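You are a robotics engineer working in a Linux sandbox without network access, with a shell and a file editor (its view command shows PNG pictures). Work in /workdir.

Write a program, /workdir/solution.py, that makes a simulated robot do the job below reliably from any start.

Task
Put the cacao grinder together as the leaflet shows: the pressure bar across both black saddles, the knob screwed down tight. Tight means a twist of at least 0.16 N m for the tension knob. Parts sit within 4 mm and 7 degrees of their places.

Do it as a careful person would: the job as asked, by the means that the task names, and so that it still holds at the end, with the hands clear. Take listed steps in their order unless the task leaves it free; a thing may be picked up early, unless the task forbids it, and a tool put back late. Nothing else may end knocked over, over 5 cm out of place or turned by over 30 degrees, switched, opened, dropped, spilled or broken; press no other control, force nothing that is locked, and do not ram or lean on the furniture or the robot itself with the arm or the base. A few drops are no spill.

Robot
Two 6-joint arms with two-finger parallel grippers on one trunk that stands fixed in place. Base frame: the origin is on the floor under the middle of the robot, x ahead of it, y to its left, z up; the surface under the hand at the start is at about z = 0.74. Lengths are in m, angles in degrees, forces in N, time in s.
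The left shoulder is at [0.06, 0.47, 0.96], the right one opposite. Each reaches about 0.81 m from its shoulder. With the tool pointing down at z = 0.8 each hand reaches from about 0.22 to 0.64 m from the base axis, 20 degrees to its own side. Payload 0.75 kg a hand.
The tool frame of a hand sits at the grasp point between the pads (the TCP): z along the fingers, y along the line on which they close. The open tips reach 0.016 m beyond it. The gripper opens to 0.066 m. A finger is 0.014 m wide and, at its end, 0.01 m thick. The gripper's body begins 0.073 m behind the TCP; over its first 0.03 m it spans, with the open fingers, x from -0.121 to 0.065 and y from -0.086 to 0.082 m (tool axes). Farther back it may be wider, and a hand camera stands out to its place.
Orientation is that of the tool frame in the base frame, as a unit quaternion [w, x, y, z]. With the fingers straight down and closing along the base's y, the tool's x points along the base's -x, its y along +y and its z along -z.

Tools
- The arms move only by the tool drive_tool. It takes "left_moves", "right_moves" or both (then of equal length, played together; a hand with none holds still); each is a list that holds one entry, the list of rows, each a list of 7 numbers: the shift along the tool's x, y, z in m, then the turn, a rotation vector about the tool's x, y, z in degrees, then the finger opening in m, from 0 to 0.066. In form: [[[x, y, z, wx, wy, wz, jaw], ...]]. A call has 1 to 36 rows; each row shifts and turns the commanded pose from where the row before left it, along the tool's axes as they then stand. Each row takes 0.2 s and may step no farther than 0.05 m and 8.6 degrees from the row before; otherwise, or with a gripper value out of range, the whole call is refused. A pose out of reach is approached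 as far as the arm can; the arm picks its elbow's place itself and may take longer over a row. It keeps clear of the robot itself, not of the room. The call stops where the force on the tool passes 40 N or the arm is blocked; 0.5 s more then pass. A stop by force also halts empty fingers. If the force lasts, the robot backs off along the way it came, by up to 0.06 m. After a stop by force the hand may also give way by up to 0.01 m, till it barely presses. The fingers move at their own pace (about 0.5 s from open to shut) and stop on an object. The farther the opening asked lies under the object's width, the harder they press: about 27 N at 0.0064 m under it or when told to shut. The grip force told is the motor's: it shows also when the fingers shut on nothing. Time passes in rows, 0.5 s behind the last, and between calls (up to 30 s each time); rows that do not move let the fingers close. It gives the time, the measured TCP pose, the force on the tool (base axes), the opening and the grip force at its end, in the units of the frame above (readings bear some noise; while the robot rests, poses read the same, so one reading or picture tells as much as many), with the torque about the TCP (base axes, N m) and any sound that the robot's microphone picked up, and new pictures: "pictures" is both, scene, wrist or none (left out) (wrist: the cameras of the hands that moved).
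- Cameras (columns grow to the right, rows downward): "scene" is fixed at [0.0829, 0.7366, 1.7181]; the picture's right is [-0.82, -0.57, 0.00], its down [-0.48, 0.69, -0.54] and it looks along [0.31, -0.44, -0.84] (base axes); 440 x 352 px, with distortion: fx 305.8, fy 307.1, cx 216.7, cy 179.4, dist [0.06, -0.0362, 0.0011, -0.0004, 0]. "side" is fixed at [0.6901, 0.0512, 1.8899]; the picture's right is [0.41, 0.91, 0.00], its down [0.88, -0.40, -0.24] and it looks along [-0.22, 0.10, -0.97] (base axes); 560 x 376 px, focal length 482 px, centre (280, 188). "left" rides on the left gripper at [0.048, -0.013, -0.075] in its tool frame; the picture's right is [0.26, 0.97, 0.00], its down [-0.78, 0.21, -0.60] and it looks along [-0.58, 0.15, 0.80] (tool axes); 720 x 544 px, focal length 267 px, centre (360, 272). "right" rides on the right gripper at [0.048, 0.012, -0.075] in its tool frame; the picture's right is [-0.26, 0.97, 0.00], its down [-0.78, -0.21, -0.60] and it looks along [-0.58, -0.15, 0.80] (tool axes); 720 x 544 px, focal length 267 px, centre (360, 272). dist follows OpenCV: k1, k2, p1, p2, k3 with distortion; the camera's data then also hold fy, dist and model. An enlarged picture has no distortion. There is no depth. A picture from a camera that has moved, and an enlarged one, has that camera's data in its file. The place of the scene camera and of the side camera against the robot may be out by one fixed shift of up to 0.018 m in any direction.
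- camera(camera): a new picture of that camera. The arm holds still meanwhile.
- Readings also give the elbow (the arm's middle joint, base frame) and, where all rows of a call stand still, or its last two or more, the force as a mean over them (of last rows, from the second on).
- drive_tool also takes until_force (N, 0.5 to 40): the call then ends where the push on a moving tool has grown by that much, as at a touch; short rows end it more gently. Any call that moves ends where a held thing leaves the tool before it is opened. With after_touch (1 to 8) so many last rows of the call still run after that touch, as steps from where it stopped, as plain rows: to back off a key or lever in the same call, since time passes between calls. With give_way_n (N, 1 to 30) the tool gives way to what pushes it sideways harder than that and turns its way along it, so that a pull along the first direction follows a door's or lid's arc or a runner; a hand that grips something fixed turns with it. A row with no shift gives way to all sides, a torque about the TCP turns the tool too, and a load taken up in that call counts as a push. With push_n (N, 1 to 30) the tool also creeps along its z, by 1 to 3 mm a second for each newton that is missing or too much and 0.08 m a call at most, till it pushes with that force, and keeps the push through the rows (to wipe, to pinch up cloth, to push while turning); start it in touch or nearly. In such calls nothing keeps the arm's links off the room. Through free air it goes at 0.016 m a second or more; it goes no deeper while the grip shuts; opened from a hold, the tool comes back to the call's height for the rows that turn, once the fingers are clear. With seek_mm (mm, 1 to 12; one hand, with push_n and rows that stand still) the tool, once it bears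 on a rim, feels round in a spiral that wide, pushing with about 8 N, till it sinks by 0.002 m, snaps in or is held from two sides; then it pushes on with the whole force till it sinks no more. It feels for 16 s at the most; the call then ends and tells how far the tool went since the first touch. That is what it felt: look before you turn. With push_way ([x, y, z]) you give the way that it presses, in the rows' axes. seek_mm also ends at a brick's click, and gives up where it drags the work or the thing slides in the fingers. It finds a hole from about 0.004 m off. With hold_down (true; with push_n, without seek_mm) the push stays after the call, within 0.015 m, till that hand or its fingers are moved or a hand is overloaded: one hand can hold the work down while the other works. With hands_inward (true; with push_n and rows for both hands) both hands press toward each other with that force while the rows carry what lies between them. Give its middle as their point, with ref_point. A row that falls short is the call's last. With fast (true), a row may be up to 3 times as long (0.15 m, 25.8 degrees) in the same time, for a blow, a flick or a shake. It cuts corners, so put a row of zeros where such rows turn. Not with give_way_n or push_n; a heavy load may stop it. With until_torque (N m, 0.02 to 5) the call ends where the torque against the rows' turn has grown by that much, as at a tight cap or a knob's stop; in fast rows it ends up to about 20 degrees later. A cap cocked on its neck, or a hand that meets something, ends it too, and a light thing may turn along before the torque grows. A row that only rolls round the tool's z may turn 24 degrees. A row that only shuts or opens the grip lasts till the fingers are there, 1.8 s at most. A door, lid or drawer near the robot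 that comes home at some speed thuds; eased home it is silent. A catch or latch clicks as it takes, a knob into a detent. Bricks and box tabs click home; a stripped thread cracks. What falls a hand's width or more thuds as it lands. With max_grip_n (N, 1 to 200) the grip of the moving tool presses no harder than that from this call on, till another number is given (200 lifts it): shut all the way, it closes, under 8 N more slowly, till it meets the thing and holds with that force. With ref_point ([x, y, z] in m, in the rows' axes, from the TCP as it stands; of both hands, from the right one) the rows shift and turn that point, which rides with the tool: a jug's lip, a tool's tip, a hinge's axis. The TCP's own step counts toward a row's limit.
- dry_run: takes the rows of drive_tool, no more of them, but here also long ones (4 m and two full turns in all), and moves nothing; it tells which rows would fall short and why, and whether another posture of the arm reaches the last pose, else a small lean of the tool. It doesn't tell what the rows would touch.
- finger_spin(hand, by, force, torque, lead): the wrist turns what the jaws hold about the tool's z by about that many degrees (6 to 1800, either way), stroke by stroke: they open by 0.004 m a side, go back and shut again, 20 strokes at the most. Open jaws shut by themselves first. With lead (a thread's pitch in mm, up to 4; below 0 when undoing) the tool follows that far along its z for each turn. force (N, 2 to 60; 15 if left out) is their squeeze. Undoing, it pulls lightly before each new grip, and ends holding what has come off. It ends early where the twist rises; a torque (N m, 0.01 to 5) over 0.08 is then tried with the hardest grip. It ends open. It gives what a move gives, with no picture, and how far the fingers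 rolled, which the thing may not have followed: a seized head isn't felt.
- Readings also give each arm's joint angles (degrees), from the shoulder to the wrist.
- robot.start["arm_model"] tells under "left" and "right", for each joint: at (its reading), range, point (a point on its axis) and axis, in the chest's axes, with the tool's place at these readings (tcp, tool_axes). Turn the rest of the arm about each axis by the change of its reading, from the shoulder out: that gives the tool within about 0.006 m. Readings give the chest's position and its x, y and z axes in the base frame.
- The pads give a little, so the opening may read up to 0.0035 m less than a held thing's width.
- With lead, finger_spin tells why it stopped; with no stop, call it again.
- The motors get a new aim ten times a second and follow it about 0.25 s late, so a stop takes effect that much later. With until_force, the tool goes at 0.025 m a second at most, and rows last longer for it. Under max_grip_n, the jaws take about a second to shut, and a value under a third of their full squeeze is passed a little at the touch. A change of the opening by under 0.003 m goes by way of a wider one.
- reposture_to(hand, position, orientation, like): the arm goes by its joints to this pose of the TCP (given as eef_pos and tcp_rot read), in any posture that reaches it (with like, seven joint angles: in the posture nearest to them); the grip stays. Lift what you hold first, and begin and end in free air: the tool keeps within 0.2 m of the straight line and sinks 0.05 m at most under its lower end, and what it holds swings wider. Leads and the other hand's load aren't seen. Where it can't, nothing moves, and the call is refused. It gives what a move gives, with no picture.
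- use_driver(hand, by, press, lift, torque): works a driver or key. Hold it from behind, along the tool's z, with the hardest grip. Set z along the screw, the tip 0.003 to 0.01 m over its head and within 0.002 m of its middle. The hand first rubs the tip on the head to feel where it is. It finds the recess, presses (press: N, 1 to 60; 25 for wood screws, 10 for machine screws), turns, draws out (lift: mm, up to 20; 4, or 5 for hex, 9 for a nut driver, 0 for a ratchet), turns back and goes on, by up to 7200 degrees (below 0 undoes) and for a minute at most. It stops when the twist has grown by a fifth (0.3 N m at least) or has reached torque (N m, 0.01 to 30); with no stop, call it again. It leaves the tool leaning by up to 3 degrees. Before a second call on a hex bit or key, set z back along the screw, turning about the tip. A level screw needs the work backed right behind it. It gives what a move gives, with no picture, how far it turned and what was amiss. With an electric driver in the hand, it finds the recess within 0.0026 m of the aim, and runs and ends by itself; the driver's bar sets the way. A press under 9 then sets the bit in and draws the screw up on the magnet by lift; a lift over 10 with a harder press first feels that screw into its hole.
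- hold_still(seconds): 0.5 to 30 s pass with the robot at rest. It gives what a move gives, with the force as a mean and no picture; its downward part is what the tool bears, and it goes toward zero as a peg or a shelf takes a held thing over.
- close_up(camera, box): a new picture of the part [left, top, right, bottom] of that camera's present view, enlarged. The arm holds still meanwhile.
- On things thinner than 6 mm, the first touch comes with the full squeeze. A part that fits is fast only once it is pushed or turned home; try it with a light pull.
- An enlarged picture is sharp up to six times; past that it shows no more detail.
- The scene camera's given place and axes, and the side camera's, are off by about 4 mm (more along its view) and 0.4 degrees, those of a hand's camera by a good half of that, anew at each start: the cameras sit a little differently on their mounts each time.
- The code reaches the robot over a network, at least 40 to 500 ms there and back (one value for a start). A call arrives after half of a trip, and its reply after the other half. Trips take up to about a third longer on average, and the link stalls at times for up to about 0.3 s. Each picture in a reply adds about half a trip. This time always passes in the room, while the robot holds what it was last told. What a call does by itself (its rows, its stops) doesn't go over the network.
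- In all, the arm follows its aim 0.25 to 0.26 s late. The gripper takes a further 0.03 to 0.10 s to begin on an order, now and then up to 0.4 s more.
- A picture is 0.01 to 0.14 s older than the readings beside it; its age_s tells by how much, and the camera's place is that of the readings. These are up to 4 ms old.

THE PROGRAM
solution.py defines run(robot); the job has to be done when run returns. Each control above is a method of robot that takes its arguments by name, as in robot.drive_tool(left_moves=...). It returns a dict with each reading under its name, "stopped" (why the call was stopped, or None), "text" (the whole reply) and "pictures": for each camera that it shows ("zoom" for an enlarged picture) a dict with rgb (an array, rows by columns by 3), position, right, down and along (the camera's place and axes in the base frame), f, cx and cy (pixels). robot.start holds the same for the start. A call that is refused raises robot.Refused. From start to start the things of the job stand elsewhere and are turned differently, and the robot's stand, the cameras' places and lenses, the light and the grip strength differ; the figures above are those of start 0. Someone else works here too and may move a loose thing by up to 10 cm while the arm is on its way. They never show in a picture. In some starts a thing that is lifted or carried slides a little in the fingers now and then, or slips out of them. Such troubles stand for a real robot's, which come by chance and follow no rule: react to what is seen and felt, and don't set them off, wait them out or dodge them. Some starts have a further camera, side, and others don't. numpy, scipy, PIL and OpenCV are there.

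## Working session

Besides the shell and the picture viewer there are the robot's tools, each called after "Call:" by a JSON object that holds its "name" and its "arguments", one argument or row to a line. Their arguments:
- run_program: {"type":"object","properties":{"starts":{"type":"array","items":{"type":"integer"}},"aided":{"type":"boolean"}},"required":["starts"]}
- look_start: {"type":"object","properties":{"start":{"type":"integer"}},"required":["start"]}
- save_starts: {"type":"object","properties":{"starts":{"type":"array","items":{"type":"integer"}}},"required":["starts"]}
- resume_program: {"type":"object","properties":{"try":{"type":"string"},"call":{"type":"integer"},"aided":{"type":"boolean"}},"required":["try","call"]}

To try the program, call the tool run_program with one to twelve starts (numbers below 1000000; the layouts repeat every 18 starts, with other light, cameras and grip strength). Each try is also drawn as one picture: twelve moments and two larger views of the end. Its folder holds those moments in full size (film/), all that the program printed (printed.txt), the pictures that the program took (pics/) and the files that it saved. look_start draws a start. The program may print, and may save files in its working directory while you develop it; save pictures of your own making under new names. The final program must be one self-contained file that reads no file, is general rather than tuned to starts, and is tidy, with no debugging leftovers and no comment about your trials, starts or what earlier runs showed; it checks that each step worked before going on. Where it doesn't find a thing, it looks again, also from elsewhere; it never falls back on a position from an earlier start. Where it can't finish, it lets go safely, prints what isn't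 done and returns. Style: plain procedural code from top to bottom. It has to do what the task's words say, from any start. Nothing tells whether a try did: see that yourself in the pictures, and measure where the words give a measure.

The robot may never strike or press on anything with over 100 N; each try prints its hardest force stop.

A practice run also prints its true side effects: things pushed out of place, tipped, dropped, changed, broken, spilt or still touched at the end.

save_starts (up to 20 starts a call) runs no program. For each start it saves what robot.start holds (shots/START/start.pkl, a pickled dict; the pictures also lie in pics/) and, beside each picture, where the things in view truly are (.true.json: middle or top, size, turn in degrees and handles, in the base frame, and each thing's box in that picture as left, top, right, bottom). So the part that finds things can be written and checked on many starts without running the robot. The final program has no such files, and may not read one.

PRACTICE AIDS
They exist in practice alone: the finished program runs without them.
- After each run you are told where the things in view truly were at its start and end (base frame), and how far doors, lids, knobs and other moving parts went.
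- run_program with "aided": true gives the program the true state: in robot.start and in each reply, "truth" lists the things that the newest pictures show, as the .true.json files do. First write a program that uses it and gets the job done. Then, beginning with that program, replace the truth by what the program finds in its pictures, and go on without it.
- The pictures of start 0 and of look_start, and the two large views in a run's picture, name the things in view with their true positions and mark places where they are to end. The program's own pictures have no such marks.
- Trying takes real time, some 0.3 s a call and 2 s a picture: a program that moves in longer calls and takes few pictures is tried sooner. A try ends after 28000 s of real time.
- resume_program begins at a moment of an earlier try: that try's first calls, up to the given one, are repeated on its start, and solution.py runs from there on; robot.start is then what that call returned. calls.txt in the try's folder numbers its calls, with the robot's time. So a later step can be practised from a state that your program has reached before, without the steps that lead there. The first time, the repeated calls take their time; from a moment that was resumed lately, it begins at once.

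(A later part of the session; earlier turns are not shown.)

View /tmp/a.png

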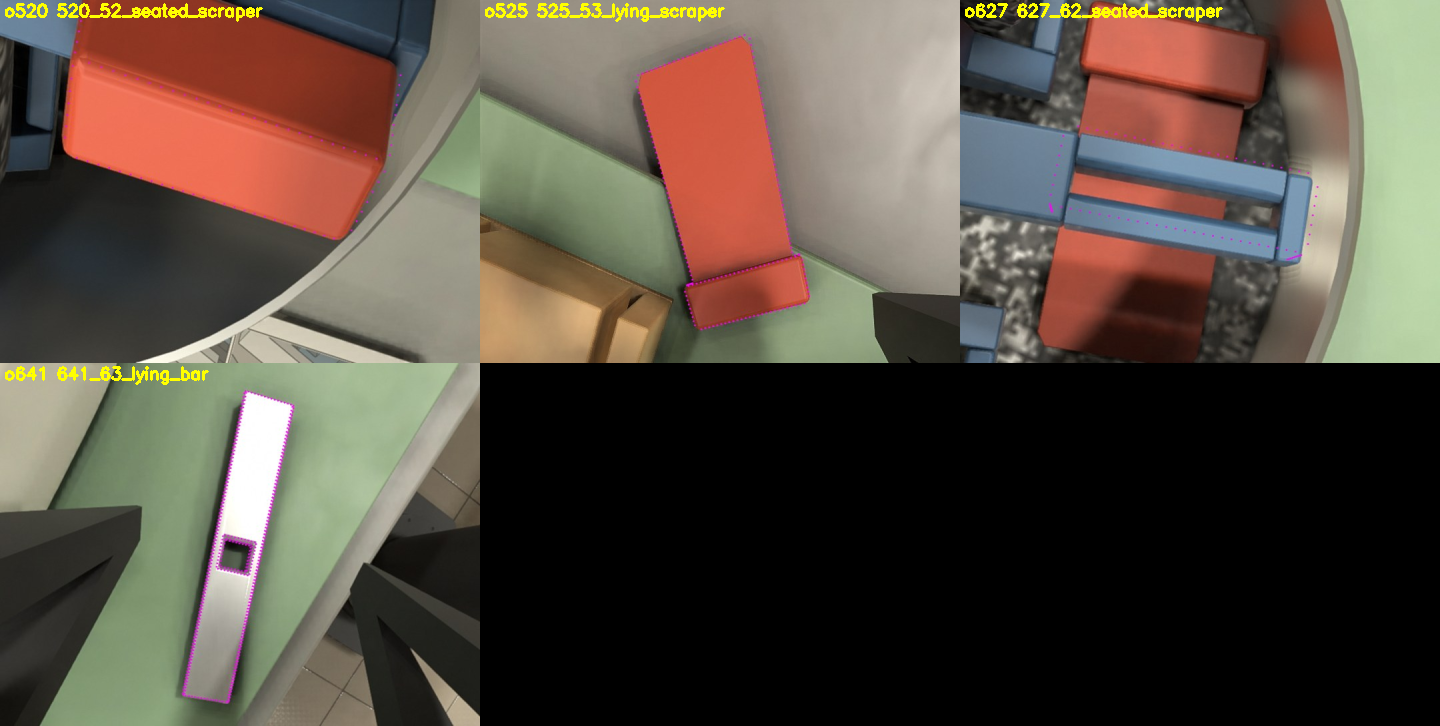

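```bash
cd /workdir; wc -l src/*.py; ls; ls runs | tail -8; cat dev/build.py
```

```text
    62 src/p0_head.py
   138 src/p1_shape.py
    64 src/p2_parts.py
   210 src/p3_fit.py
   235 src/p4_arm.py
   113 src/p5_calib.py
   395 src/p6_find.py
   438 src/p7_plan.py
   563 src/p8_act.py
   264 src/p9_main.py
  2482 total
bak
dev
ov.py
pics
runs
shots
solution.py
src
start0
tr.py
037_start2
037_start3
037_start7
038_start19
038_start25
038_start26
038_start28
038_start29
"""build.py [dev]: writes /workdir/solution.py from src (with the logging harness appended for dev)."""
import sys,glob
s=''.join(open(f).read() for f in sorted(glob.glob('/workdir/src/p*.py')))
if sys.argv[1:]==['dev']:
    h=open('/workdir/dev/harness.py').read(); i,j=h.index('def restore('),h.index('def tilt(')
    s+='\n\n'+h[:i]+h[j:]+'''
real_run=run
def run(robot):
    real_run(Proxy(robot))
    import resource; log('END cpu',round(time.process_time()),'rss',resource.getrusage(0).ru_maxrss//1024)
'''
open('/workdir/solution.py','w').write(s); compile(s,'solution.py','exec'); print(len(s.split('\n')),'lines')
```

```bash
cd /workdir; cat src/p8_act.py
```

```text
# ---------------------------------------------------------------- moving about

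HOVER = 0.05
ROUND = ("drum", "ring", "seat", "spring", "knob")


def heights_to_joints(arm, T, heights):
    path = [joints_for(arm, shift(z=height) @ T) for height in heights]
    return [q for q in path if q is not None]


def climb(arm, T):
    """Poses in steps straight up from T, drawn in toward the shoulder where that is out of reach."""
    inward = unit((SHOULDER * [1, arm["side"], 1] - T[:3, 3]) * [1, 1, 0])
    poses = [T]
    while poses[-1][2, 3] < 1.15:
        options = np.array([frame(p=0.02 * UP + pull * inward) @ poses[-1] for pull in np.arange(0, 0.04, 0.002)])
        good = within_limits(rough_joints(arm, options))
        if not good.any():
            break
        poses.append(options[good.argmax()])
    return poses


def carried_points(arm):
    points = hand_points(round(max(arm["jaw"], arm["opening"]) / MM))
    if arm["held"]:
        points = np.vstack([points, np.float32(carry(arm["hold"], part_points(arm["held"]["name"])))])
    return points


def line_clearance(arm, room, a, b):
    """The clearance of the hand, its load and the forearm while the joints go straight from a to b."""
    q = np.linspace(a, b, int(np.abs(a - b) @ [1, 1, 1, 0.4, 0.4, 0.2]) + 2)
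    poses = np.array([shift(z=-0.01) @ tool_pose(arm, angles, np.zeros(6)) for angles in q])
    if not within_limits(q[1:-1]).all():
        return 0
    return min(clearance_at(room, poses, carried_points(arm)).min(), forearm_clearance(room, arm, poses, q).min())


def ready_joints(arm):
    return solve(arm["side"], frame(DOWN, (0.3, 0.47 * arm["side"], 1.1)))


def route(arm, room, T):
    """Joint angles that lead up from where the hand is, across above everything, and down to T; None if there are none."""
    ends = [climb(arm, tool_pose(arm)), climb(arm, T)]
    joints = [[joints_for(arm, pose) for pose in poses] for poses in ends]
    if any(q is None for q in joints[0] + joints[1]):
        return None
    free = [clearance_at(room, shift(z=-0.01) @ np.array(poses), carried_points(arm)) for poses in ends]
    for needed, detour in itertools.product((20, 12, 5), (False, True)):
        for height in np.arange(0.78, 1.17, 0.03):
            i, j = (next((k for k, pose in enumerate(poses) if pose[2, 3] >= height and room_at[k] >= needed), len(poses) - 1)
                    for poses, room_at in zip(ends, free))
            corners = [joints[0][i], joints[1][j]]
            if detour:
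                corners.insert(1, np.r_[np.mean(corners, 0)[0], ready_joints(arm)[1:5], np.mean(corners, 0)[5]])
            if all(line_clearance(arm, room, a, b) >= needed for a, b in zip(corners, corners[1:])):
                return joints[0][1:i + 1] + corners[1:] + joints[1][:j + 1][::-1]
    return None


def travel(arm, things, T):
    """Takes the hand to T and lets it come to rest. Tells whether it got there."""
    now = tool_pose(arm)
    if gap(shift(z=T[2, 3] - now[2, 3]) @ now, T) < (3 * MM, 3) and gap(now, T)[1] < 3:
        path = heights_to_joints(arm, T, np.linspace(now[2, 3] - T[2, 3], 0, 4)[1:])
    else:
        path = route(arm, make_room(things, [arm["held"]]), T)
    if not path or not follow(arm, path, 0.6 if arm["load"] > 0.3 else 1.0, rest=1):
        return False
    order(arm, arm["aim"])
    return True


def park(arms, things, but=None):
    """Takes the arms out of each other's way."""
    for arm in arms:
        if arm is not but and np.abs(arm["q"] - ready_joints(arm)).max() > 8:
            travel(arm, things, tool_pose(arm, ready_joints(arm)))


def move_vertically(arm, T, pace=0.4, rest=0, free=True):
    """Takes the hand to T, which lies above or below it."""
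    drop = tool_pose(arm)[2, 3] - T[2, 3]
    heights = np.linspace(drop, 0, int(abs(drop) / 0.015) + 3)
    path = heights_to_joints(arm, T, heights)
    if arm["load"] == MASSES["drum"]:
        places = (T @ arm["hold"])[:3, 3] + np.outer(heights, UP)
        path = (heavy_path(arm, upright(tool_pose(arm) @ arm["hold"], 0), places, arm["hold"]) or [path])[0]
    return follow(arm, path[1:], pace, rest, free)


def set_jaw(arm, opening):
    arm["jaw"] = float(np.clip(opening, 0, OPEN))
    send(arm, [], rest=2)


# ---------------------------------------------------------------- looking closely

def enlarged(arm, box):
    """A view of this part of the hand camera's picture, taken again while the arm still creeps."""
    for _ in range(3):
        picture = arm["robot"].close_up(camera=arm["hand"], box=[round(float(side)) for side in box])["pictures"]["zoom"]
        read, before = make_view(picture)["pose"] @ inv(arm["told eye"]), chain(arm["side"], arm["q"])[-1]
        arm["q"] = sharpened(arm, arm["q"], read, 0.2)
        if gap(read, before)[0] < 1 * MM:
            break
    return hand_view(arm, picture)


def take_picture(arm, points=None):
    """A view from where the hand rests, enlarged around the points if there are any."""
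    size = np.array(arm["lens"]["rgb"].shape[1::-1])
    box = np.r_[0, 0, size]
    if points is not None:
        pixels = project({**arm["lens"], "pose": tool_pose(arm) @ camera_mount(arm)}, points).clip(0, size)
        half = size / 2 * np.clip(((np.ptp(pixels, axis=0) + 40) / size).max(), 1 / 6, 1)
        centre = np.clip((pixels.min(0) + pixels.max(0)) / 2, half, size - half)
        box = np.r_[centre - half, centre + half]
    return enlarged(arm, box)


def corners_of(thing):
    return carry(thing["pose"], thing["shape"]["corners"])


def all_but(things, *left_out):
    return [thing for thing in things if not any(thing is other for other in left_out) and thing["name"] != "board"]


def refit(thing, views, things, prior, reach):
    """The best pose near the thing's supposed one, and the share of its edges found there."""
    scene, blockers = placed([thing]), placed(all_but(things, thing))
    starts = [np.eye(4)] + [slide for _, slide in slide_search(views[0], scene, 2 * reach, blockers)]
    motion, share, _ = max((fit(views, scene, prior, reach, blockers, start) for start in starts), key=lambda found: found[1])
    return motion @ thing["pose"], share


def check_lying(thing, views, things):
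    """Corrects the pose of a loose thing. Gives the pose in which this camera sees it, or None."""
    board = named(things, "board")[0]
    share, seen = fit_lying(thing["shape"], thing["pose"], views, board, placed(all_but(things, thing)), 5 * MM)
    if share < enough(thing):
        return None
    put_at(thing, seen, board)
    centre = carry(seen, thing["shape"]["middle"])
    sight, off = centre - views[0]["pose"][:3, 3], centre[2] - middle(thing)[2]
    along_sight = sight / sight[2] * (np.clip(off, -1.5 * MM, 0) - off)
    return frame(p=along_sight + off * UP) @ thing["pose"]


def check_hold(arm, views, things):
    """Corrects how the part sits between the pads, where it may have slid or swung. Tells whether it is seen there."""
    thing, tool = arm["held"], views[0]["tool"]
    needed = 0.4 if thing["name"] == "runner" else enough(thing)
    prior, best = spread((2, 0.4, 2), (1.5, 5, 1.5), tool[:3, :3]), (None, 0.0)
    for swung, reach in ((0, 2.5), (0, 6), (12, 4), (-12, 4), (24, 4), (-24, 4), (36, 4), (-36, 4)):
        thing["pose"] = tool @ nudge(np.radians([0, 0, 0, 0, swung, 0]), PAD) @ arm["hold"]
        pose, share = refit(thing, views, things, prior, reach * MM)
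        best = (pose, share) if share > best[1] + (0.08 if swung else 0.04) else best
        if best[1] > enough(thing) + 0.2:
            break
    if best[1] > needed:
        arm["hold"] = inv(tool) @ best[0]
    thing["pose"] = tool @ arm["hold"]
    return best[1] > needed


def riders_of(carrier, things):
    """The carrier and the parts that are seated on it."""
    kinds = {"base": STEPS, "cradle": ("runner", "saddle", "scraper")}.get(carrier["name"], ())
    return [carrier] + [thing for thing in named(things, *kinds) if thing.get("seated")]


def check_carrier(carrier, views, things):
    """Corrects the pose of the base or the cradle, with all that sits on it. Tells whether it is seen."""
    firm = [carrier] + named(riders_of(carrier, things)[1:], "drum")
    scene, blockers, starts = placed(firm), placed(all_but(things, *firm)), [np.eye(4)]
    prior = spread((2, 2, 0.6), (0.15, 0.15, 1)) if carrier["name"] == "base" else spread((2, 2, 0.6), (0.5, 0.5, 3))
    for yaw in (0,) if carrier["name"] == "base" else (0, 4, -4):
        turned = carrier["pose"] @ turn(z=yaw) @ inv(carrier["pose"])
        starts += [slide @ turned for _, slide in slide_search(views[0], [(shape, turned @ T) for shape, T in scene], 8 * MM, blockers)]
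    motion, share, _ = max((fit(views, scene, prior, 3 * MM, blockers, start) for start in starts), key=lambda found: found[1])
    if share > 0.4:
        for thing in riders_of(carrier, things):
            thing["pose"] = motion @ thing["pose"]
    return share > 0.4


def look_at(arms, things, point, radius, earlier=()):
    """A wide and an enlarged view of the surroundings of the point, from another side than the earlier views."""
    turns = np.array([frame(rot(z=heading) @ rot(y=-tilt) @ DOWN @ rot(z=spin)) for heading in range(-90, 91, 30)
                      for tilt in (0, 15, 30, 45) for spin in range(0, 360, 60)])
    sights, room, options = turns[:, :3, :3] @ unit(np.array([-0.22, 0, 1])), make_room(things), []
    around = point + 0.5 * radius * np.array([X, -X, Y, -Y, 0 * X])
    for arm, distance in itertools.product(arms, (0.17, 0.24, 0.31)):
        tools = turns.copy()
        tools[:, :3, 3] = point - distance * sights - turns[:, :3, :3] @ arm["eye"][:3, 3]
        q = rough_joints(arm, tools)
        costs = strain(q) + 4 * (1 + sights[:, 2]) + np.abs(np.nan_to_num(q) - arm["q"]).max(1) / 150
        costs += 15 * abs(distance - 0.12 - 1.5 * radius)
        for view in earlier:
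            costs += 12 * np.maximum(sights @ unit(point - view["pose"][:3, 3]) - 0.85, 0)
        for i in np.argsort(costs)[:np.isfinite(costs).sum()][:40]:
            if clearance_at(room, tools[i:i + 1], hand_points(66))[0] >= 20:
                view = {**arm["lens"], "pose": tools[i] @ arm["eye"], "blockers": []}
                taller = [thing for thing in all_but(things) if not covered(point, [thing])]
                options.append((costs[i] - 6 * shows(view, around, taller).mean(), arm, tools[i]))
    for _, arm, tool in sorted(options, key=lambda option: option[0])[:4]:
        park(arms, things, but=arm)
        arm["jaw"] = arm["jaw"] if arm["held"] else OPEN
        if travel(arm, things, tool):
            return [take_picture(arm), take_picture(arm, point + radius * np.vstack([np.eye(3), -np.eye(2, 3)]))]
    return []


# ---------------------------------------------------------------- picking and placing

def locate(arm, thing, things):
    """The pose in which the hand's camera sees the loose thing, or None. A runner may have rolled on a little."""
    seen = check_lying(thing, [take_picture(arm, corners_of(thing))], things)
    if seen is None and thing["name"] == "runner":
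        way, board = np.cross(thing["pose"][:3, 2], UP), named(things, "board")[0]
        views = [take_picture(arm, np.vstack([corners_of(thing) + 0.06 * way, corners_of(thing) - 0.06 * way]))]
        share, T = max((fit_lying(thing["shape"], frame(p=rolled * way) @ thing["pose"], views, board,
                                  placed(all_but(things, thing)), 4 * MM) for rolled in np.arange(-0.06, 0.061, 0.008)),
                       key=lambda found: found[0])
        if share > enough(thing) + 0.08:
            put_at(thing, T, board)
            seen = check_lying(thing, [take_picture(arm, corners_of(thing))], things)
    return seen


def holds(arm):
    """Whether the fingers still stand as far apart as when they took the part."""
    return arm["opening"] > 0.55 * arm["width"]


def let_go(arm):
    arm["held"] = None
    set_jaw(arm, arm["width"] + SPARE)
    if arm["load"] > 0.3:
        arm["habit"] = arm["unladen habit"]
    arm["load"] = 0.0


def reach_down(arm, tool):
    """Lowers the open hand to this pose, and begins again from above if it doesn't get there closely."""
    for _ in range(3):
        move_vertically(arm, shift(z=0.016) @ tool)
        settle(arm, shift(z=0.016) @ tool, PAD, 1.5 * MM, 4 * MM, 2)
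        move_vertically(arm, shift(z=1.5 * MM) @ tool, 0.15, free=False)
        if settle(arm, tool, PAD, 1.0 * MM, 0.8 * MM) < 2 * MM and offset(arm, tool, PAD)[2] > -2 * MM:
            return


def grasp(arm):
    """Shuts the fingers gently, so that they don't flick the part away, and then firmly."""
    arm["jaw"] = 0.0
    send(arm, [], rest=3, max_grip_n=6)
    send(arm, [], rest=2, max_grip_n=200)


def pick_up(plan, things):
    """Takes the thing as planned. Gives what went wrong, or None."""
    arm, thing = plan["arm"], plan["thing"]
    thing["pose"], arm["width"] = plan["from"], plan["width"]
    room = make_room(things, [thing])
    lift = lift_to_clear(room, thing["name"], thing["pose"])
    hover = climb(arm, thing["pose"] @ plan["grip"])[:int(max(HOVER, lift + 0.02) / 0.02 + 1.5)][-1]
    roomy = clearance_at(make_room(things), [hover], hand_points(66))[0] >= 5
    arm["jaw"] = OPEN if roomy else min(OPEN, plan["width"] + SPARE)
    if not travel(arm, things, hover):
        return "no way"
    seen = locate(arm, thing, things)
    if seen is None:
        return "not there"
    if thing["name"] in ROUND + ("runner",) and thing["name"] != "knob":
        seen = seen @ turn(z=rotvec(inv(seen) @ plan["from"])[2])
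    tool, planned = seen @ plan["grip"], plan["from"] @ plan["grip"]
    arm["jaw"] = min(OPEN, plan["width"] + SPARE)
    distance, angle = gap(tool @ frame(p=PAD), planned @ frame(p=PAD))
    tight = clearance_at(room, [thing["pose"] @ plan["grip"]], hand_points(round(arm["jaw"] / MM)))[0] < 3
    if (angle > 6 or distance > (4 * MM if tight or thing["name"] == "drum" else 0.07)) and not plan.get("insist"):
        return "lies otherwise"
    if not within_limits(rough_joints(arm, tool)):
        return "lies otherwise"
    if distance > 4 * MM:
        hover = frame(p=(tool - planned)[:3, 3]) @ hover
        move_vertically(arm, hover)
    reach_down(arm, shift(z=-0.4 * MM) @ tool)
    grip = inv(seen) @ tool_pose(arm)
    grasp(arm)
    if not holds(arm) or arm["opening"] > plan["width"] + 3 * MM:
        let_go(arm)
        move_vertically(arm, hover, rest=3)
        return "missed"
    square_on = frame(swing(grip[:3, 1], plan["grip"][:3, 1]) @ grip[:3, :3])
    square_on[:3, 3] = carry(grip, PAD) - square_on[:3, :3] @ PAD
    square_on = square_on @ shift(y=(plan["grip"][:3, 3] - square_on[:3, 3]) @ square_on[:3, 1])
    arm["hold"], arm["held"], arm["load"] = inv(square_on), thing, MASSES.get(thing["name"], 0.02)
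    arm["taken from"], arm["unladen habit"] = thing["pose"], arm["habit"]
    if thing["name"] != "drum":
        move_vertically(arm, shift(z=hover[2, 3] - tool[2, 3]) @ tool, 0.25)
    return None if holds(arm) else "slipped"


def above(arm, target, height):
    """The tool's pose that holds the part this high above the target.

    A round part keeps its present turn. A saddle keeps out from the cradle's hub till its legs are past it."""
    if arm["held"]["name"] in ROUND:
        target = target @ turn(z=rotvec(inv(target) @ tool_pose(arm) @ arm["hold"])[2])
    out = np.interp(height, (0.02, 0.028), (0.6 * MM, 3 * MM)) if arm["held"]["name"] == "saddle" else 0
    return frame(p=height * UP + out * arm["outward"]) @ target @ inv(arm["hold"])


def height_above(arm, target, point):
    return -offset(arm, above(arm, target, 0), point)[2]


def lower(arm, target, point, lag=np.inf):
    """Lowers the held part toward the target in short steps, till it is there or catches. Gives the height left.

    High above the target it counts as caught as soon as it lags this far behind."""
    heights, habit = [np.inf, height_above(arm, target, point)], arm["habit"]
    while True:
        aim = max(heights[-1] - 9 * MM, 0)
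        through = move_vertically(arm, above(arm, target, aim), 0.12)
        heights.append(height_above(arm, target, point))
        there = heights[-1] < (3 if aim == 0 else 1.2) * MM
        caught = heights[-2] - heights[-1] < 2 * MM or heights[-3] - heights[-1] < 9 * MM
        if not through or there or caught or aim > 0.018 and heights[-1] - aim > lag:
            arm["habit"] = habit
            return heights[-1]


def feel_in(arm):
    """Lets the held part feel for its hole with a light push, and pushes it home."""
    down = read_pose(arm, arm["reply"])[:3, :3].T @ -UP
    take_readings(arm, arm["robot"].drive_tool(**{arm["hand"] + "_moves": [[[0.0] * 6 + [arm["jaw"]]] * 2]},
                                               push_n=8, seek_mm=4, push_way=down.tolist()))
    sync(arm, arm["q"])


def work_in(arm, target, point):
    """Lowers the held part onto its seat, and lets it feel its way wherever it catches."""
    height = lower(arm, target, point)
    while height > 3 * MM and holds(arm):
        feel_in(arm)
        if not 3 * MM < height_above(arm, target, point) < height - 4 * MM:
            break
        height = lower(arm, target, point)


def lowest_point(arm, target):
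    """The middle of the held part's underside at the target, in the tool's frame."""
    shape = arm["held"]["shape"]
    return carry(arm["hold"] @ inv(target), np.r_[carry(target, shape["middle"])[:2], carry(target, shape["corners"])[:, 2].min()])


def bring_over(plan, things):
    """Carries the held part to just above its target and checks both. Gives what went wrong, or None."""
    arm, thing = plan["arm"], plan["thing"]
    room, arm["outward"] = make_room(things, [thing]), np.zeros(3)
    plan["lift"] = lift_to_clear(room, thing["name"], plan["to"])
    if thing["name"] == "knob" and plan["final"]:
        plan["to"] = plan["to"] @ turn(z=sweep(arm, room, plan["to"], plan["to"] @ inv(arm["hold"]))[0])
    if thing["name"] == "drum":
        start = tool_pose(arm) @ arm["hold"]
        found = heavy_path(arm, start, drum_places(room, start, plan["to"]), arm["hold"])
        there = found and follow(arm, found[0], 0.6, rest=3)
    else:
        there = travel(arm, things, shift(z=plan["lift"] + 0.012) @ plan["to"] @ inv(arm["hold"]))
    thing["pose"] = tool_pose(arm) @ arm["hold"]
    if not holds(arm):
        return "slipped"
    if not there:
        return "not carried"
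    views = [take_picture(arm, np.vstack([corners_of(thing), corners_of(thing) - 0.03 * UP]))]
    if not check_hold(arm, views, things) and plan["final"] and thing["name"] != "drum":
        return "askew in the hand"
    if not plan["final"] or thing["name"] == "drum":
        return None
    carrier = seats(thing["name"], things)[1]
    on_carrier = inv(carrier["pose"]) @ plan["to"]
    if not check_carrier(carrier, views + [take_picture(arm)], things):
        return "seat not there"
    plan["to"] = carrier["pose"] @ on_carrier
    if carrier["name"] == "cradle":
        arm["outward"] = unit((plan["to"] - carrier["pose"])[:3, 3] * [1, 1, 0])
    tool, points = plan["to"] @ inv(arm["hold"]), hand_points(round(arm["opening"] / MM))
    if joints_for(arm, tool) is None or clearance_at(make_room(things, [thing]), [shift(z=3 * MM) @ tool], points)[0] < 0:
        return "askew in the hand"
    return None


def put_down(plan, things):
    """Carries the held part to its target and lowers it there. Gives what went wrong, or None.

    A runner would swing between the pads if it were pushed, so it is lifted and aimed a little differently instead."""
    arm, thing = plan["arm"], plan["thing"]
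    wary = plan["final"] and thing["name"] == "runner"
    for inward, lag in ((0.7, 3.2), (1.5, 3.5), (0, 4), (0.7, 5), (2.2, 6), (-0.7, 7)) if wary else [(0, 0)] * 3:
        trouble = bring_over(plan, things)
        if trouble:
            return trouble
        target = frame(p=-inward * MM * arm["outward"]) @ plan["to"]
        point = lowest_point(arm, target)
        for height in (6 * MM, MM):
            move_vertically(arm, above(arm, target, plan["lift"] + height), 0.15)
        if plan["final"]:
            settle(arm, above(arm, target, plan["lift"] + MM), point, 0.7 * MM, 3 * MM, yaw=8 if thing["name"] in ROUND else 1)
        if wary:
            lower(arm, target, point, lag * MM)
        else:
            (work_in if plan["final"] and thing["name"] != "knob" else lower)(arm, target, point)
        thing["pose"] = tool_pose(arm) @ arm["hold"]
        if not holds(arm):
            return "slipped"
        if height_above(arm, target, point) < (4 if plan["final"] and not wary else 12) * MM:
            thing["pose"] = above(arm, target, -plan["drop"]) @ arm["hold"]
            return None
    return "stuck"


def withdraw(arm, height):
    """Lets go, and lifts the hand away."""
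    let_go(arm)
    move_vertically(arm, climb(arm, tool_pose(arm))[:int(height / 0.02 + 1.9)][-1])
    set_jaw(arm, OPEN)


def lay_down(arm, arms, things):
    """Puts the held part on a free place of the board, or failing that where it came from."""
    thing = arm["held"]
    room, target = make_room(things, [thing]), arm["taken from"]
    if thing["name"] != "drum":
        places, lay = free_places(arms, room, named(things, "board")[0], thing["name"])
        grip = {"pose": inv(arm["hold"])[None], "width": np.array([arm["width"]])}
        costs, twins = hold_costs([arm], room, thing["name"], grip, places, 0.03)
        if np.isfinite(costs).any():
            best = (costs[:, 0, 0] + lay).argmin()
            target = places[best] @ symmetries(thing["name"])[twins[best, 0, 0]]
    if put_down({"arm": arm, "thing": thing, "to": target, "final": False, "drop": 0}, things) and holds(arm):
        held = tool_pose(arm) @ arm["hold"]
        beneath = shift(z=TABLE - carry(held, thing["shape"]["corners"])[:, 2].min()) @ held
        arm["outward"] = np.zeros(3)
        lower(arm, beneath, lowest_point(arm, beneath))
        thing["pose"] = tool_pose(arm) @ arm["hold"]
    withdraw(arm, HOVER)


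def pull_base(arms, things, tool, way):
    """Takes the shaft low down and draws the base along the board."""
    arm, base = arms[0], named(things, "base")[0]
    park(arms, things, but=arm)
    arm["jaw"], arm["width"], grip = OPEN, 0.0176, inv(base["pose"]) @ tool
    if not travel(arm, things, shift(z=0.04) @ tool) or not check_carrier(base, [take_picture(arm)], things):
        return
    arm["jaw"], tool = 0.034, base["pose"] @ grip
    move_vertically(arm, tool)
    settle(arm, tool, PAD, 1.5 * MM, 2 * MM, 3)
    set_jaw(arm, 0)
    for _ in range(6):
        done = (tool_pose(arm) - tool)[:3, 3] @ way / (way @ way)
        path = [joints_for(arm, frame(p=share * way + 5 * MM * UP) @ tool) for share in np.arange(done + 0.1, 1.2, 0.1)]
        if done > 0.9 or not holds(arm) or any(q is None for q in path):
            break
        follow(arm, path, 0.1, free=False)
    base["pose"] = frame(p=(tool_pose(arm) - tool)[:3, 3] * [1, 1, 0]) @ base["pose"]
    sync(arm, arm["q"])
    set_jaw(arm, OPEN)
    move_vertically(arm, shift(z=0.04) @ tool_pose(arm))


# ---------------------------------------------------------------- the knob

PITCH, THREAD_START, THREAD_END = 1.25 * MM, 208 * MM, 201 * MM
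TIGHT = 0.3  # N m above the wrist's friction: about twice the least that counts as tight


def screwed(shaft, angle):
    """The motion that follows the shaft's thread by this angle; below 0 it screws down."""
    return shaft @ shift(z=PITCH * angle / 360) @ turn(z=angle) @ inv(shaft)


def sweep(arm, room, shaft, tool):
    """The first and the last angle of the longest stroke that the hand can make round the shaft from this pose.

    A slanting hand is swung round by the whole arm, which keeps to its path only with a well bent elbow."""
    angles = np.arange(360, -361, -6)
    poses = np.array([shaft @ turn(z=angle) @ inv(shaft) @ tool for angle in angles])
    q = rough_joints(arm, poses)
    good = np.maximum(strain(q), strain(rough_joints(arm, shift(z=0.022) @ poses))) < 2
    good &= (q[:, 2] > 38) | (tool[2, 2] < -0.995)
    good[good] = good.any() and clearance_at(room, poses[good], hand_points(66)) >= 3
    joined = good[:-1] & good[1:] & (np.abs(np.diff(q, axis=0)).max(1) < 15)
    ends = np.flatnonzero(np.diff(np.r_[0, joined, 0])).reshape(-1, 2)
    return angles[ends[np.diff(ends).argmax()]] if len(ends) else (0, 0)


def stroke(arm, shaft, tool, start, end, **options):
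    """Takes the hand along the thread from one angle to another. Tells whether it got through."""
    angles = np.linspace(start, end, int((start - end) / 7.5) + 2)[1:]
    path = [joints_for(arm, screwed(shaft, angle) @ tool) for angle in angles]
    return follow(arm, [q for q in path if q is not None], free=False, **options)


def twist(arm):
    return arm["reply"][arm["hand"] + "_torque"][2]


def turn_knob(arm, shaft, tool, span, idle_twists):
    """Grips the knob and turns it by up to span degrees, in short steps once it resists. Tells whether it is tight."""
    set_jaw(arm, 0)
    if not holds(arm) or stroke(arm, shaft, tool, 0, -span, until_torque=0.12):
        idle_twists.append(twist(arm))
        return False
    reached, twists = (rotvec(tool_pose(arm) @ inv(tool))[2] - 10) % 360 - 350, [0.0]
    for angle in np.arange(reached, max(reached - 60, -span), -2):
        stroke(arm, shaft, tool, angle, angle - 2)
        twists.append(twist(arm))
        if min(twists[-2:]) > np.clip(np.median(idle_twists), 0.05, 0.3) + TIGHT:
            return True
    return False


def screw_down(plan, things):
    """Starts the held knob on its thread and screws it down stroke by stroke. Gives what went wrong, or None."""
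    arm, knob, base = plan["arm"], plan["thing"], named(things, "base")[0]
    room, tool = make_room(things, [knob]), above(arm, plan["to"], -7 * MM)
    move_vertically(arm, tool, 0.1, free=False)
    first, last = sweep(arm, room, base["pose"], tool)
    stroke(arm, base["pose"], tool, 0, np.clip(last - first + 12, -300, -12), until_torque=0.3)
    grips = [shift(z=0.019) @ turn(y=tilt) @ frame(DOWN) @ shift(z=-0.008) for tilt in (0, 10, -10, 20, -20, 30, -30, 40, -40)]
    tight, height, idle_twists = False, THREAD_START, [twist(arm)]
    for _ in range(40):
        yaw = rotvec(upright(inv(base["pose"]) @ tool_pose(arm) @ arm["hold"], 0))[2]
        knob["pose"] = base["pose"] @ shift(z=max(height - 0.5 * MM, THREAD_END)) @ turn(z=yaw)
        sweeps = [sweep(arm, room, base["pose"], knob["pose"] @ grip) for grip in grips]
        best = np.argmax([min(first - last, 130) for first, last in sweeps])
        tool = knob["pose"] @ turn(z=sweeps[best][0]) @ grips[best]
        withdraw(arm, 0.02)
        if not travel(arm, things, shift(z=0.022) @ tool):
            return "no way"
        pose, share = refit(knob, [take_picture(arm, corners_of(knob))], things, spread(2, (3, 3, 20)), 3 * MM)
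        if share < enough(knob):
            return "not there"
        tool = shift(z=(pose - knob["pose"])[2, 3]) @ tool
        knob["pose"], height, arm["hold"] = pose, (inv(base["pose"]) @ pose)[2, 3], inv(tool) @ pose
        if tight:
            return None if height < THREAD_END + 2.5 * MM else "jammed"
        move_vertically(arm, tool, 0.15, free=False)
        settle(arm, tool, np.array([0, 0, 0.008]), 1.0 * MM, 2 * MM, 3, 3)
        pressed = shift(z=-5 * MM * (height > THREAD_START - 0.7 * MM)) @ tool
        tight = turn_knob(arm, base["pose"], pressed, min(-np.diff(sweeps[best])[0], 330), idle_twists)
    withdraw(arm, HOVER)
    return "not tight"
```

```bash
cd /workdir; cat src/p9_main.py
```

```text
# ---------------------------------------------------------------- searching

# Places of the hand, with its heading, slant and spin, from which the cameras take in the whole table.
SURVEY = {
    "left": [(0.33, 0.46, 1.05, 0, 0, 0), (0.45, 0.35, 1.05, -70, 25, 80), (0.33, 0.28, 1.06, 0, -5, 0),
             (0.33, 0, 1.05, -60, 15, -60), (0.4, 0.1, 1.05, 10, 20, -20), (0.5, 0.08, 1.05, -40, 28, -40),
             (0.55, 0.3, 1.05, -20, 10, -20), (0.62, 0.14, 1.05, -30, 45, -150), (0.68, 0.42, 1.04, -5, 35, 160),
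             (0.55, 0.62, 1.04, 0, 5, 0), (0.34, 0.68, 1.05, 10, 0, 10)],
    "right": [(0.33, -0.3, 1.05, 0, 0, 0), (0.33, -0.02, 1.05, 55, 12, 55), (0.4, -0.05, 1.05, 10, 25, 20),
              (0.52, -0.08, 1.05, 40, 28, 40), (0.55, -0.32, 1.04, 15, 5, 15), (0.64, -0.2, 1.05, 25, 40, 150),
              (0.42, -0.1, 1.05, 80, 25, -60)],
}


def board_end(arm, views):
    """How far to the left the board goes; a wall may stand close beyond it."""
    balance_colours(arm, views)
    green = np.uint8(mean_from_above(views, BOARD_TOP)[0][..., 1] > 0.5)
    return np.percentile(GRID[cv2.morphologyEx(green, cv2.MORPH_OPEN, np.ones((8, 8))) > 0][:, 1], 99)


def survey(arms, drawn_back=0.0):
    """Wide and enlarged views of the table from high above it. The arms start and end parked."""
    wide, sharp = [], []
    for arm in arms:
        arm["jaw"] = OPEN
        for x, y, z, heading, slant, spin in SURVEY[arm["hand"]]:
            place = x - drawn_back, y if y < 0.5 else min(y, board_end(arm, wide) - 0.02), z
            follow(arm, [solve(arm["side"], frame(rot(z=heading) @ rot(y=-slant) @ DOWN @ rot(z=spin), place))], rest=2)
            wide.append(take_picture(arm))
            sharp += [enlarged(arm, box) for box in ((20, 0, 380, 272), (340, 0, 700, 272))]
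        follow(arm, [ready_joints(arm)])
    return wide, sharp


def first_look(arms):
    """Calibrates the arms and gives the things on the table; none if the big ones are not found."""
    for drawn_back in (0, 0.03, 0.015):
        for arm in arms:
            arm["errors"] = USUAL_ERRORS
            sync(arm, ready_joints(arm))
        wide, sharp = survey(arms, drawn_back)
        for arm in arms:
            own = [view for view in wide if view["arm"] is arm]
            find_fingers(arm, own)
            balance_colours(arm, [place_view(view) for view in own])
        sharp = [place_view(view) for view in sharp]
        things, sightings = map_big_things(arms, wide, sharp)
        if all(sum(seen["thing"] is thing and seen["miss"] < 8 for seen in sightings) >= 3 for thing in things):
            face_front(named(things, "base")[0], wide, things)
            search_views(arms, things, wide, sharp)
            return things
    return []


def forget(things, thing):
    things[:] = [other for other in things if other is not thing]


def inspect(arms, things, spot, names):
    """Looks closely at the spot from two sides, and adds the thing that lies there if it is of one of these kinds."""
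    board, views = named(things, "board")[0], []
    radius = 0.012 + max(SHAPES[name]["reach"] for name in names)
    for _ in range(2):
        views += look_at(arms, things, spot + 0.01 * UP, radius, views)[1:]
    found = sorted(filter(None, (try_kind(name, spot, views, board, all_but(things)) for name in names)), key=doubt)
    if found and doubt(found[0]) < 0.5 and not any(overlap(found[0], other) for other in all_but(things)):
        things.append({**found[0], "sure": True})


def search_views(arms, things, wide, sharp):
    """Adds the missing things that the views show, with a closer look at doubtful ones and at unexplained spots."""
    board = named(things, "board")[0]
    find_parts(wide, wide + sharp, things)
    for thing in [thing for thing in loose(things) if "share" in thing and not thing.get("sure")]:
        if doubt(thing) > 0.36:
            forget(things, thing)
            inspect(arms, things, np.r_[middle(thing)[:2], surface_at(board, middle(thing))], [thing["name"]])
        thing["sure"] = True
    if set(missing(things)) & set(STEPS):
        looks = 0
        for spot in promising_spots(*stand_out(wide, board, all_but(things)), board, all_but(things)):
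            names = set(kinds_by_colour(spot, wide + sharp, all_but(things))) & set(missing(things)) & set(STEPS)
            if names and looks < 8 and not covered(spot, all_but(things)):
                inspect(arms, things, spot, sorted(names))
                looks += 1


def search(arms, things):
    """Surveys the whole table anew for the missing parts."""
    park(arms, things)
    search_views(arms, things, *survey(arms, 0.02))


def find_big_again(arms, things, thing):
    """Looks around for the base, the drum or the cradle, and moves what rides on it along. Tells whether it is found."""
    riders, views, found = riders_of(thing, things), [], [(np.eye(4), 0.0)]
    firm = [thing] + named(riders[1:], "drum")
    blockers = placed(all_but(things, *riders))
    for _ in range(2):
        views += look_at(arms, things, middle(thing) * [1, 1, 0] + (BOARD_TOP + 0.06) * UP, 0.12, views)[:1]
    guesses = []
    for view, yaw in itertools.product(views, range(-40, 41, 10) if thing["name"] == "base" else range(0, RESTS[thing["name"]][0][1], 10)):
        motion = upright(thing["pose"], BOARD_TOP) @ turn(z=yaw) @ inv(thing["pose"])
        scene = [(shape, motion @ T) for shape, T in placed(firm)]
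        guesses += [(score, slide @ motion) for score, slide in slide_search(view, scene, 0.12, blockers)]
    for _, motion in sorted(guesses, key=lambda guess: -guess[0])[:4]:
        for reach in (0.02, 0.005):
            motion = upright(motion @ thing["pose"], BOARD_TOP) @ inv(thing["pose"])
            scene = [(shape, motion @ T) for shape, T in placed(firm)]
            step, share, _ = fit(views, scene, spread((30, 30, 1), (0.2, 0.2, 10)), reach, blockers)
            motion = step @ motion
        found.append((motion, share))
    motion, share = max(found, key=lambda pair: pair[1])
    for rider in riders if share > 0.4 else ():
        rider["pose"] = motion @ rider["pose"]
    return share > 0.4


def find_again(arms, things, thing):
    """Looks for a loose thing that isn't where it was thought to be."""
    if thing["name"] in ("drum", "cradle"):
        find_big_again(arms, things, thing)
        return
    forget(things, thing)
    spot, wide, sharp = middle(thing) * [1, 1, 0] + BOARD_TOP * UP, [], []
    for _ in range(2):
        views = look_at(arms, things, spot, 0.12, wide)
        wide, sharp = wide + views[:1], sharp + views[1:]
    if wide:
        search_views(arms, things, wide, sharp)


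# ---------------------------------------------------------------- the job

def is_seated(arms, things, thing, goal, views):
    """Looks whether the part sits at the goal, from other sides too if these views don't show it there.

    If it is seen near the goal but out of place, that pose is kept."""
    before, thing["pose"], earlier = thing["pose"], goal, []
    for _ in range(3):
        views = views or look_at(arms, things, middle(thing), thing["shape"]["reach"] + 0.01, earlier)[1:]
        pose, share = refit(thing, views, things, spread(2, 3), 3 * MM) if views else (goal, 0)
        if share > {"ring": 0.72, "runner": 0.42}.get(thing["name"], 0.46):
            if thing["name"] in ROUND + ("runner",):
                pose = pose @ turn(z=rotvec(inv(pose) @ goal)[2])
            distance, angle = gap(pose @ frame(p=thing["shape"]["middle"]), goal @ frame(p=thing["shape"]["middle"]))
            seated = distance < 4 * MM and angle < 7
            thing["pose"] = goal if seated and thing["name"] not in ("cradle", "runner") else pose
            return seated
        views, earlier = [], earlier + views
    thing["pose"] = before
    return None


def carry_out(plan, arms, things):
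    """Makes one planned move, and keeps track of the part whatever becomes of it. Gives what went wrong, or None."""
    arm, thing = plan["arm"], plan["thing"]
    park(arms, things, but=arm)
    trouble = pick_up(plan, things) or put_down(plan, things)
    if not trouble and plan["final"] and thing["name"] == "knob":
        trouble = screw_down(plan, things)
        thing["seated"], thing["tight"] = trouble != "not there", not trouble
    elif not trouble:
        withdraw(arm, max(HOVER, plan["lift"] + 0.012))
    elif arm["held"] and holds(arm):
        lay_down(arm, arms, things)
    elif arm["held"]:
        withdraw(arm, HOVER)
    if trouble in ("seat not there", "stuck"):
        find_big_again(arms, things, named(things, "base")[0])
    if trouble == "lies otherwise" or thing.get("seated"):
        return trouble
    if plan["final"] and thing["name"] != "knob" and norm((thing["pose"] - plan["to"])[:2, 3]) < 0.02:
        goal, views = shift(z=-plan["drop"]) @ plan["to"], [] if trouble else [take_picture(arm, corners_of(thing))]
        found = thing["seated"] = is_seated(arms, things, thing, goal, views)
    elif trouble in ("not there", "slipped"):
        found = None
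    else:
        found = check_lying(thing, [take_picture(arm, corners_of(thing))], things)
    if found is None:
        find_again(arms, things, thing)
    return trouble


def make_way(arms, things):
    """Sees to it that every part and every seat can be reached when its turn comes."""
    base, board = named(things, "base")[0], named(things, "board")[0]
    for _ in range(8):
        later, in_the_way, tool = plan_pull(arms, things)
        may_roll_off = [runner for runner in loose(things, "runner") if surface_at(board, middle(runner)) == TABLE]
        plans = (plan_move(arms, things, part, foreseen(later, part["name"])) for part in may_roll_off + in_the_way)
        plan = next((plan for plan in plans if np.isfinite(plan["cost"])), None)
        if plan:
            carry_out(plan, arms, things)
        elif tool is not None and not in_the_way:
            pull_base(arms, things, tool, (named(later, "base")[0]["pose"] - base["pose"])[:3, 3])
            find_big_again(arms, things, base)
        else:
            break
    for _ in range(8):
        plan = plan_fetch(arms, things)
        if not plan:
            break
        carry_out(plan, arms, things)


def fit_part(arms, things, name):
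    """Brings one part of this kind to its seat. Tells whether it sits there."""
    troubles = []
    while len(troubles) < 12:
        if not loose(things, name):
            troubles += ["not found"] * 5
            search(arms, things)
            continue
        plan = min((plan_move(arms, things, part) for part in loose(things, name)), key=lambda option: option["cost"])
        if not np.isfinite(plan["cost"]):
            troubles += ["out of reach"] * 5
            find_again(arms, things, plan["thing"])
            continue
        plan["insist"] = troubles[-2:] == ["lies otherwise"] * 2
        troubles.append(carry_out(plan, arms, things))
        if plan["thing"].get("seated"):
            return True
    return False


def assemble(arms, things):
    """Does the steps that are still open, in their order, till one fails."""
    for name in open_steps(things):
        if not fit_part(arms, things, name):
            return


def open_steps(things):
    return STEPS[sum(bool(thing.get("seated")) for thing in things):]


def run(robot):
    arms, things = [make_arm(robot, hand) for hand in ("left", "right")], []
    for _ in range(3):
        try:
            things = things or first_look(arms)
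            if things:
                if open_steps(things) == STEPS:
                    make_way(arms, things)
                assemble(arms, things)
            break
        except (robot.Refused, ValueError, IndexError) as error:
            print("Interrupted:", error)
            for arm in arms:
                sync(arm, arm["q"])
                if arm["held"]:
                    lay_down(arm, arms, things)
    if things:
        park(arms, things)
    if open_steps(things):
        print("Not done: these parts are not fitted:", ", ".join(open_steps(things)))
    elif not named(things, "knob")[0]["tight"]:
        print("Not done: the knob is not tight.")
    else:
        print("The grinder is put together and its knob is tight.")
```

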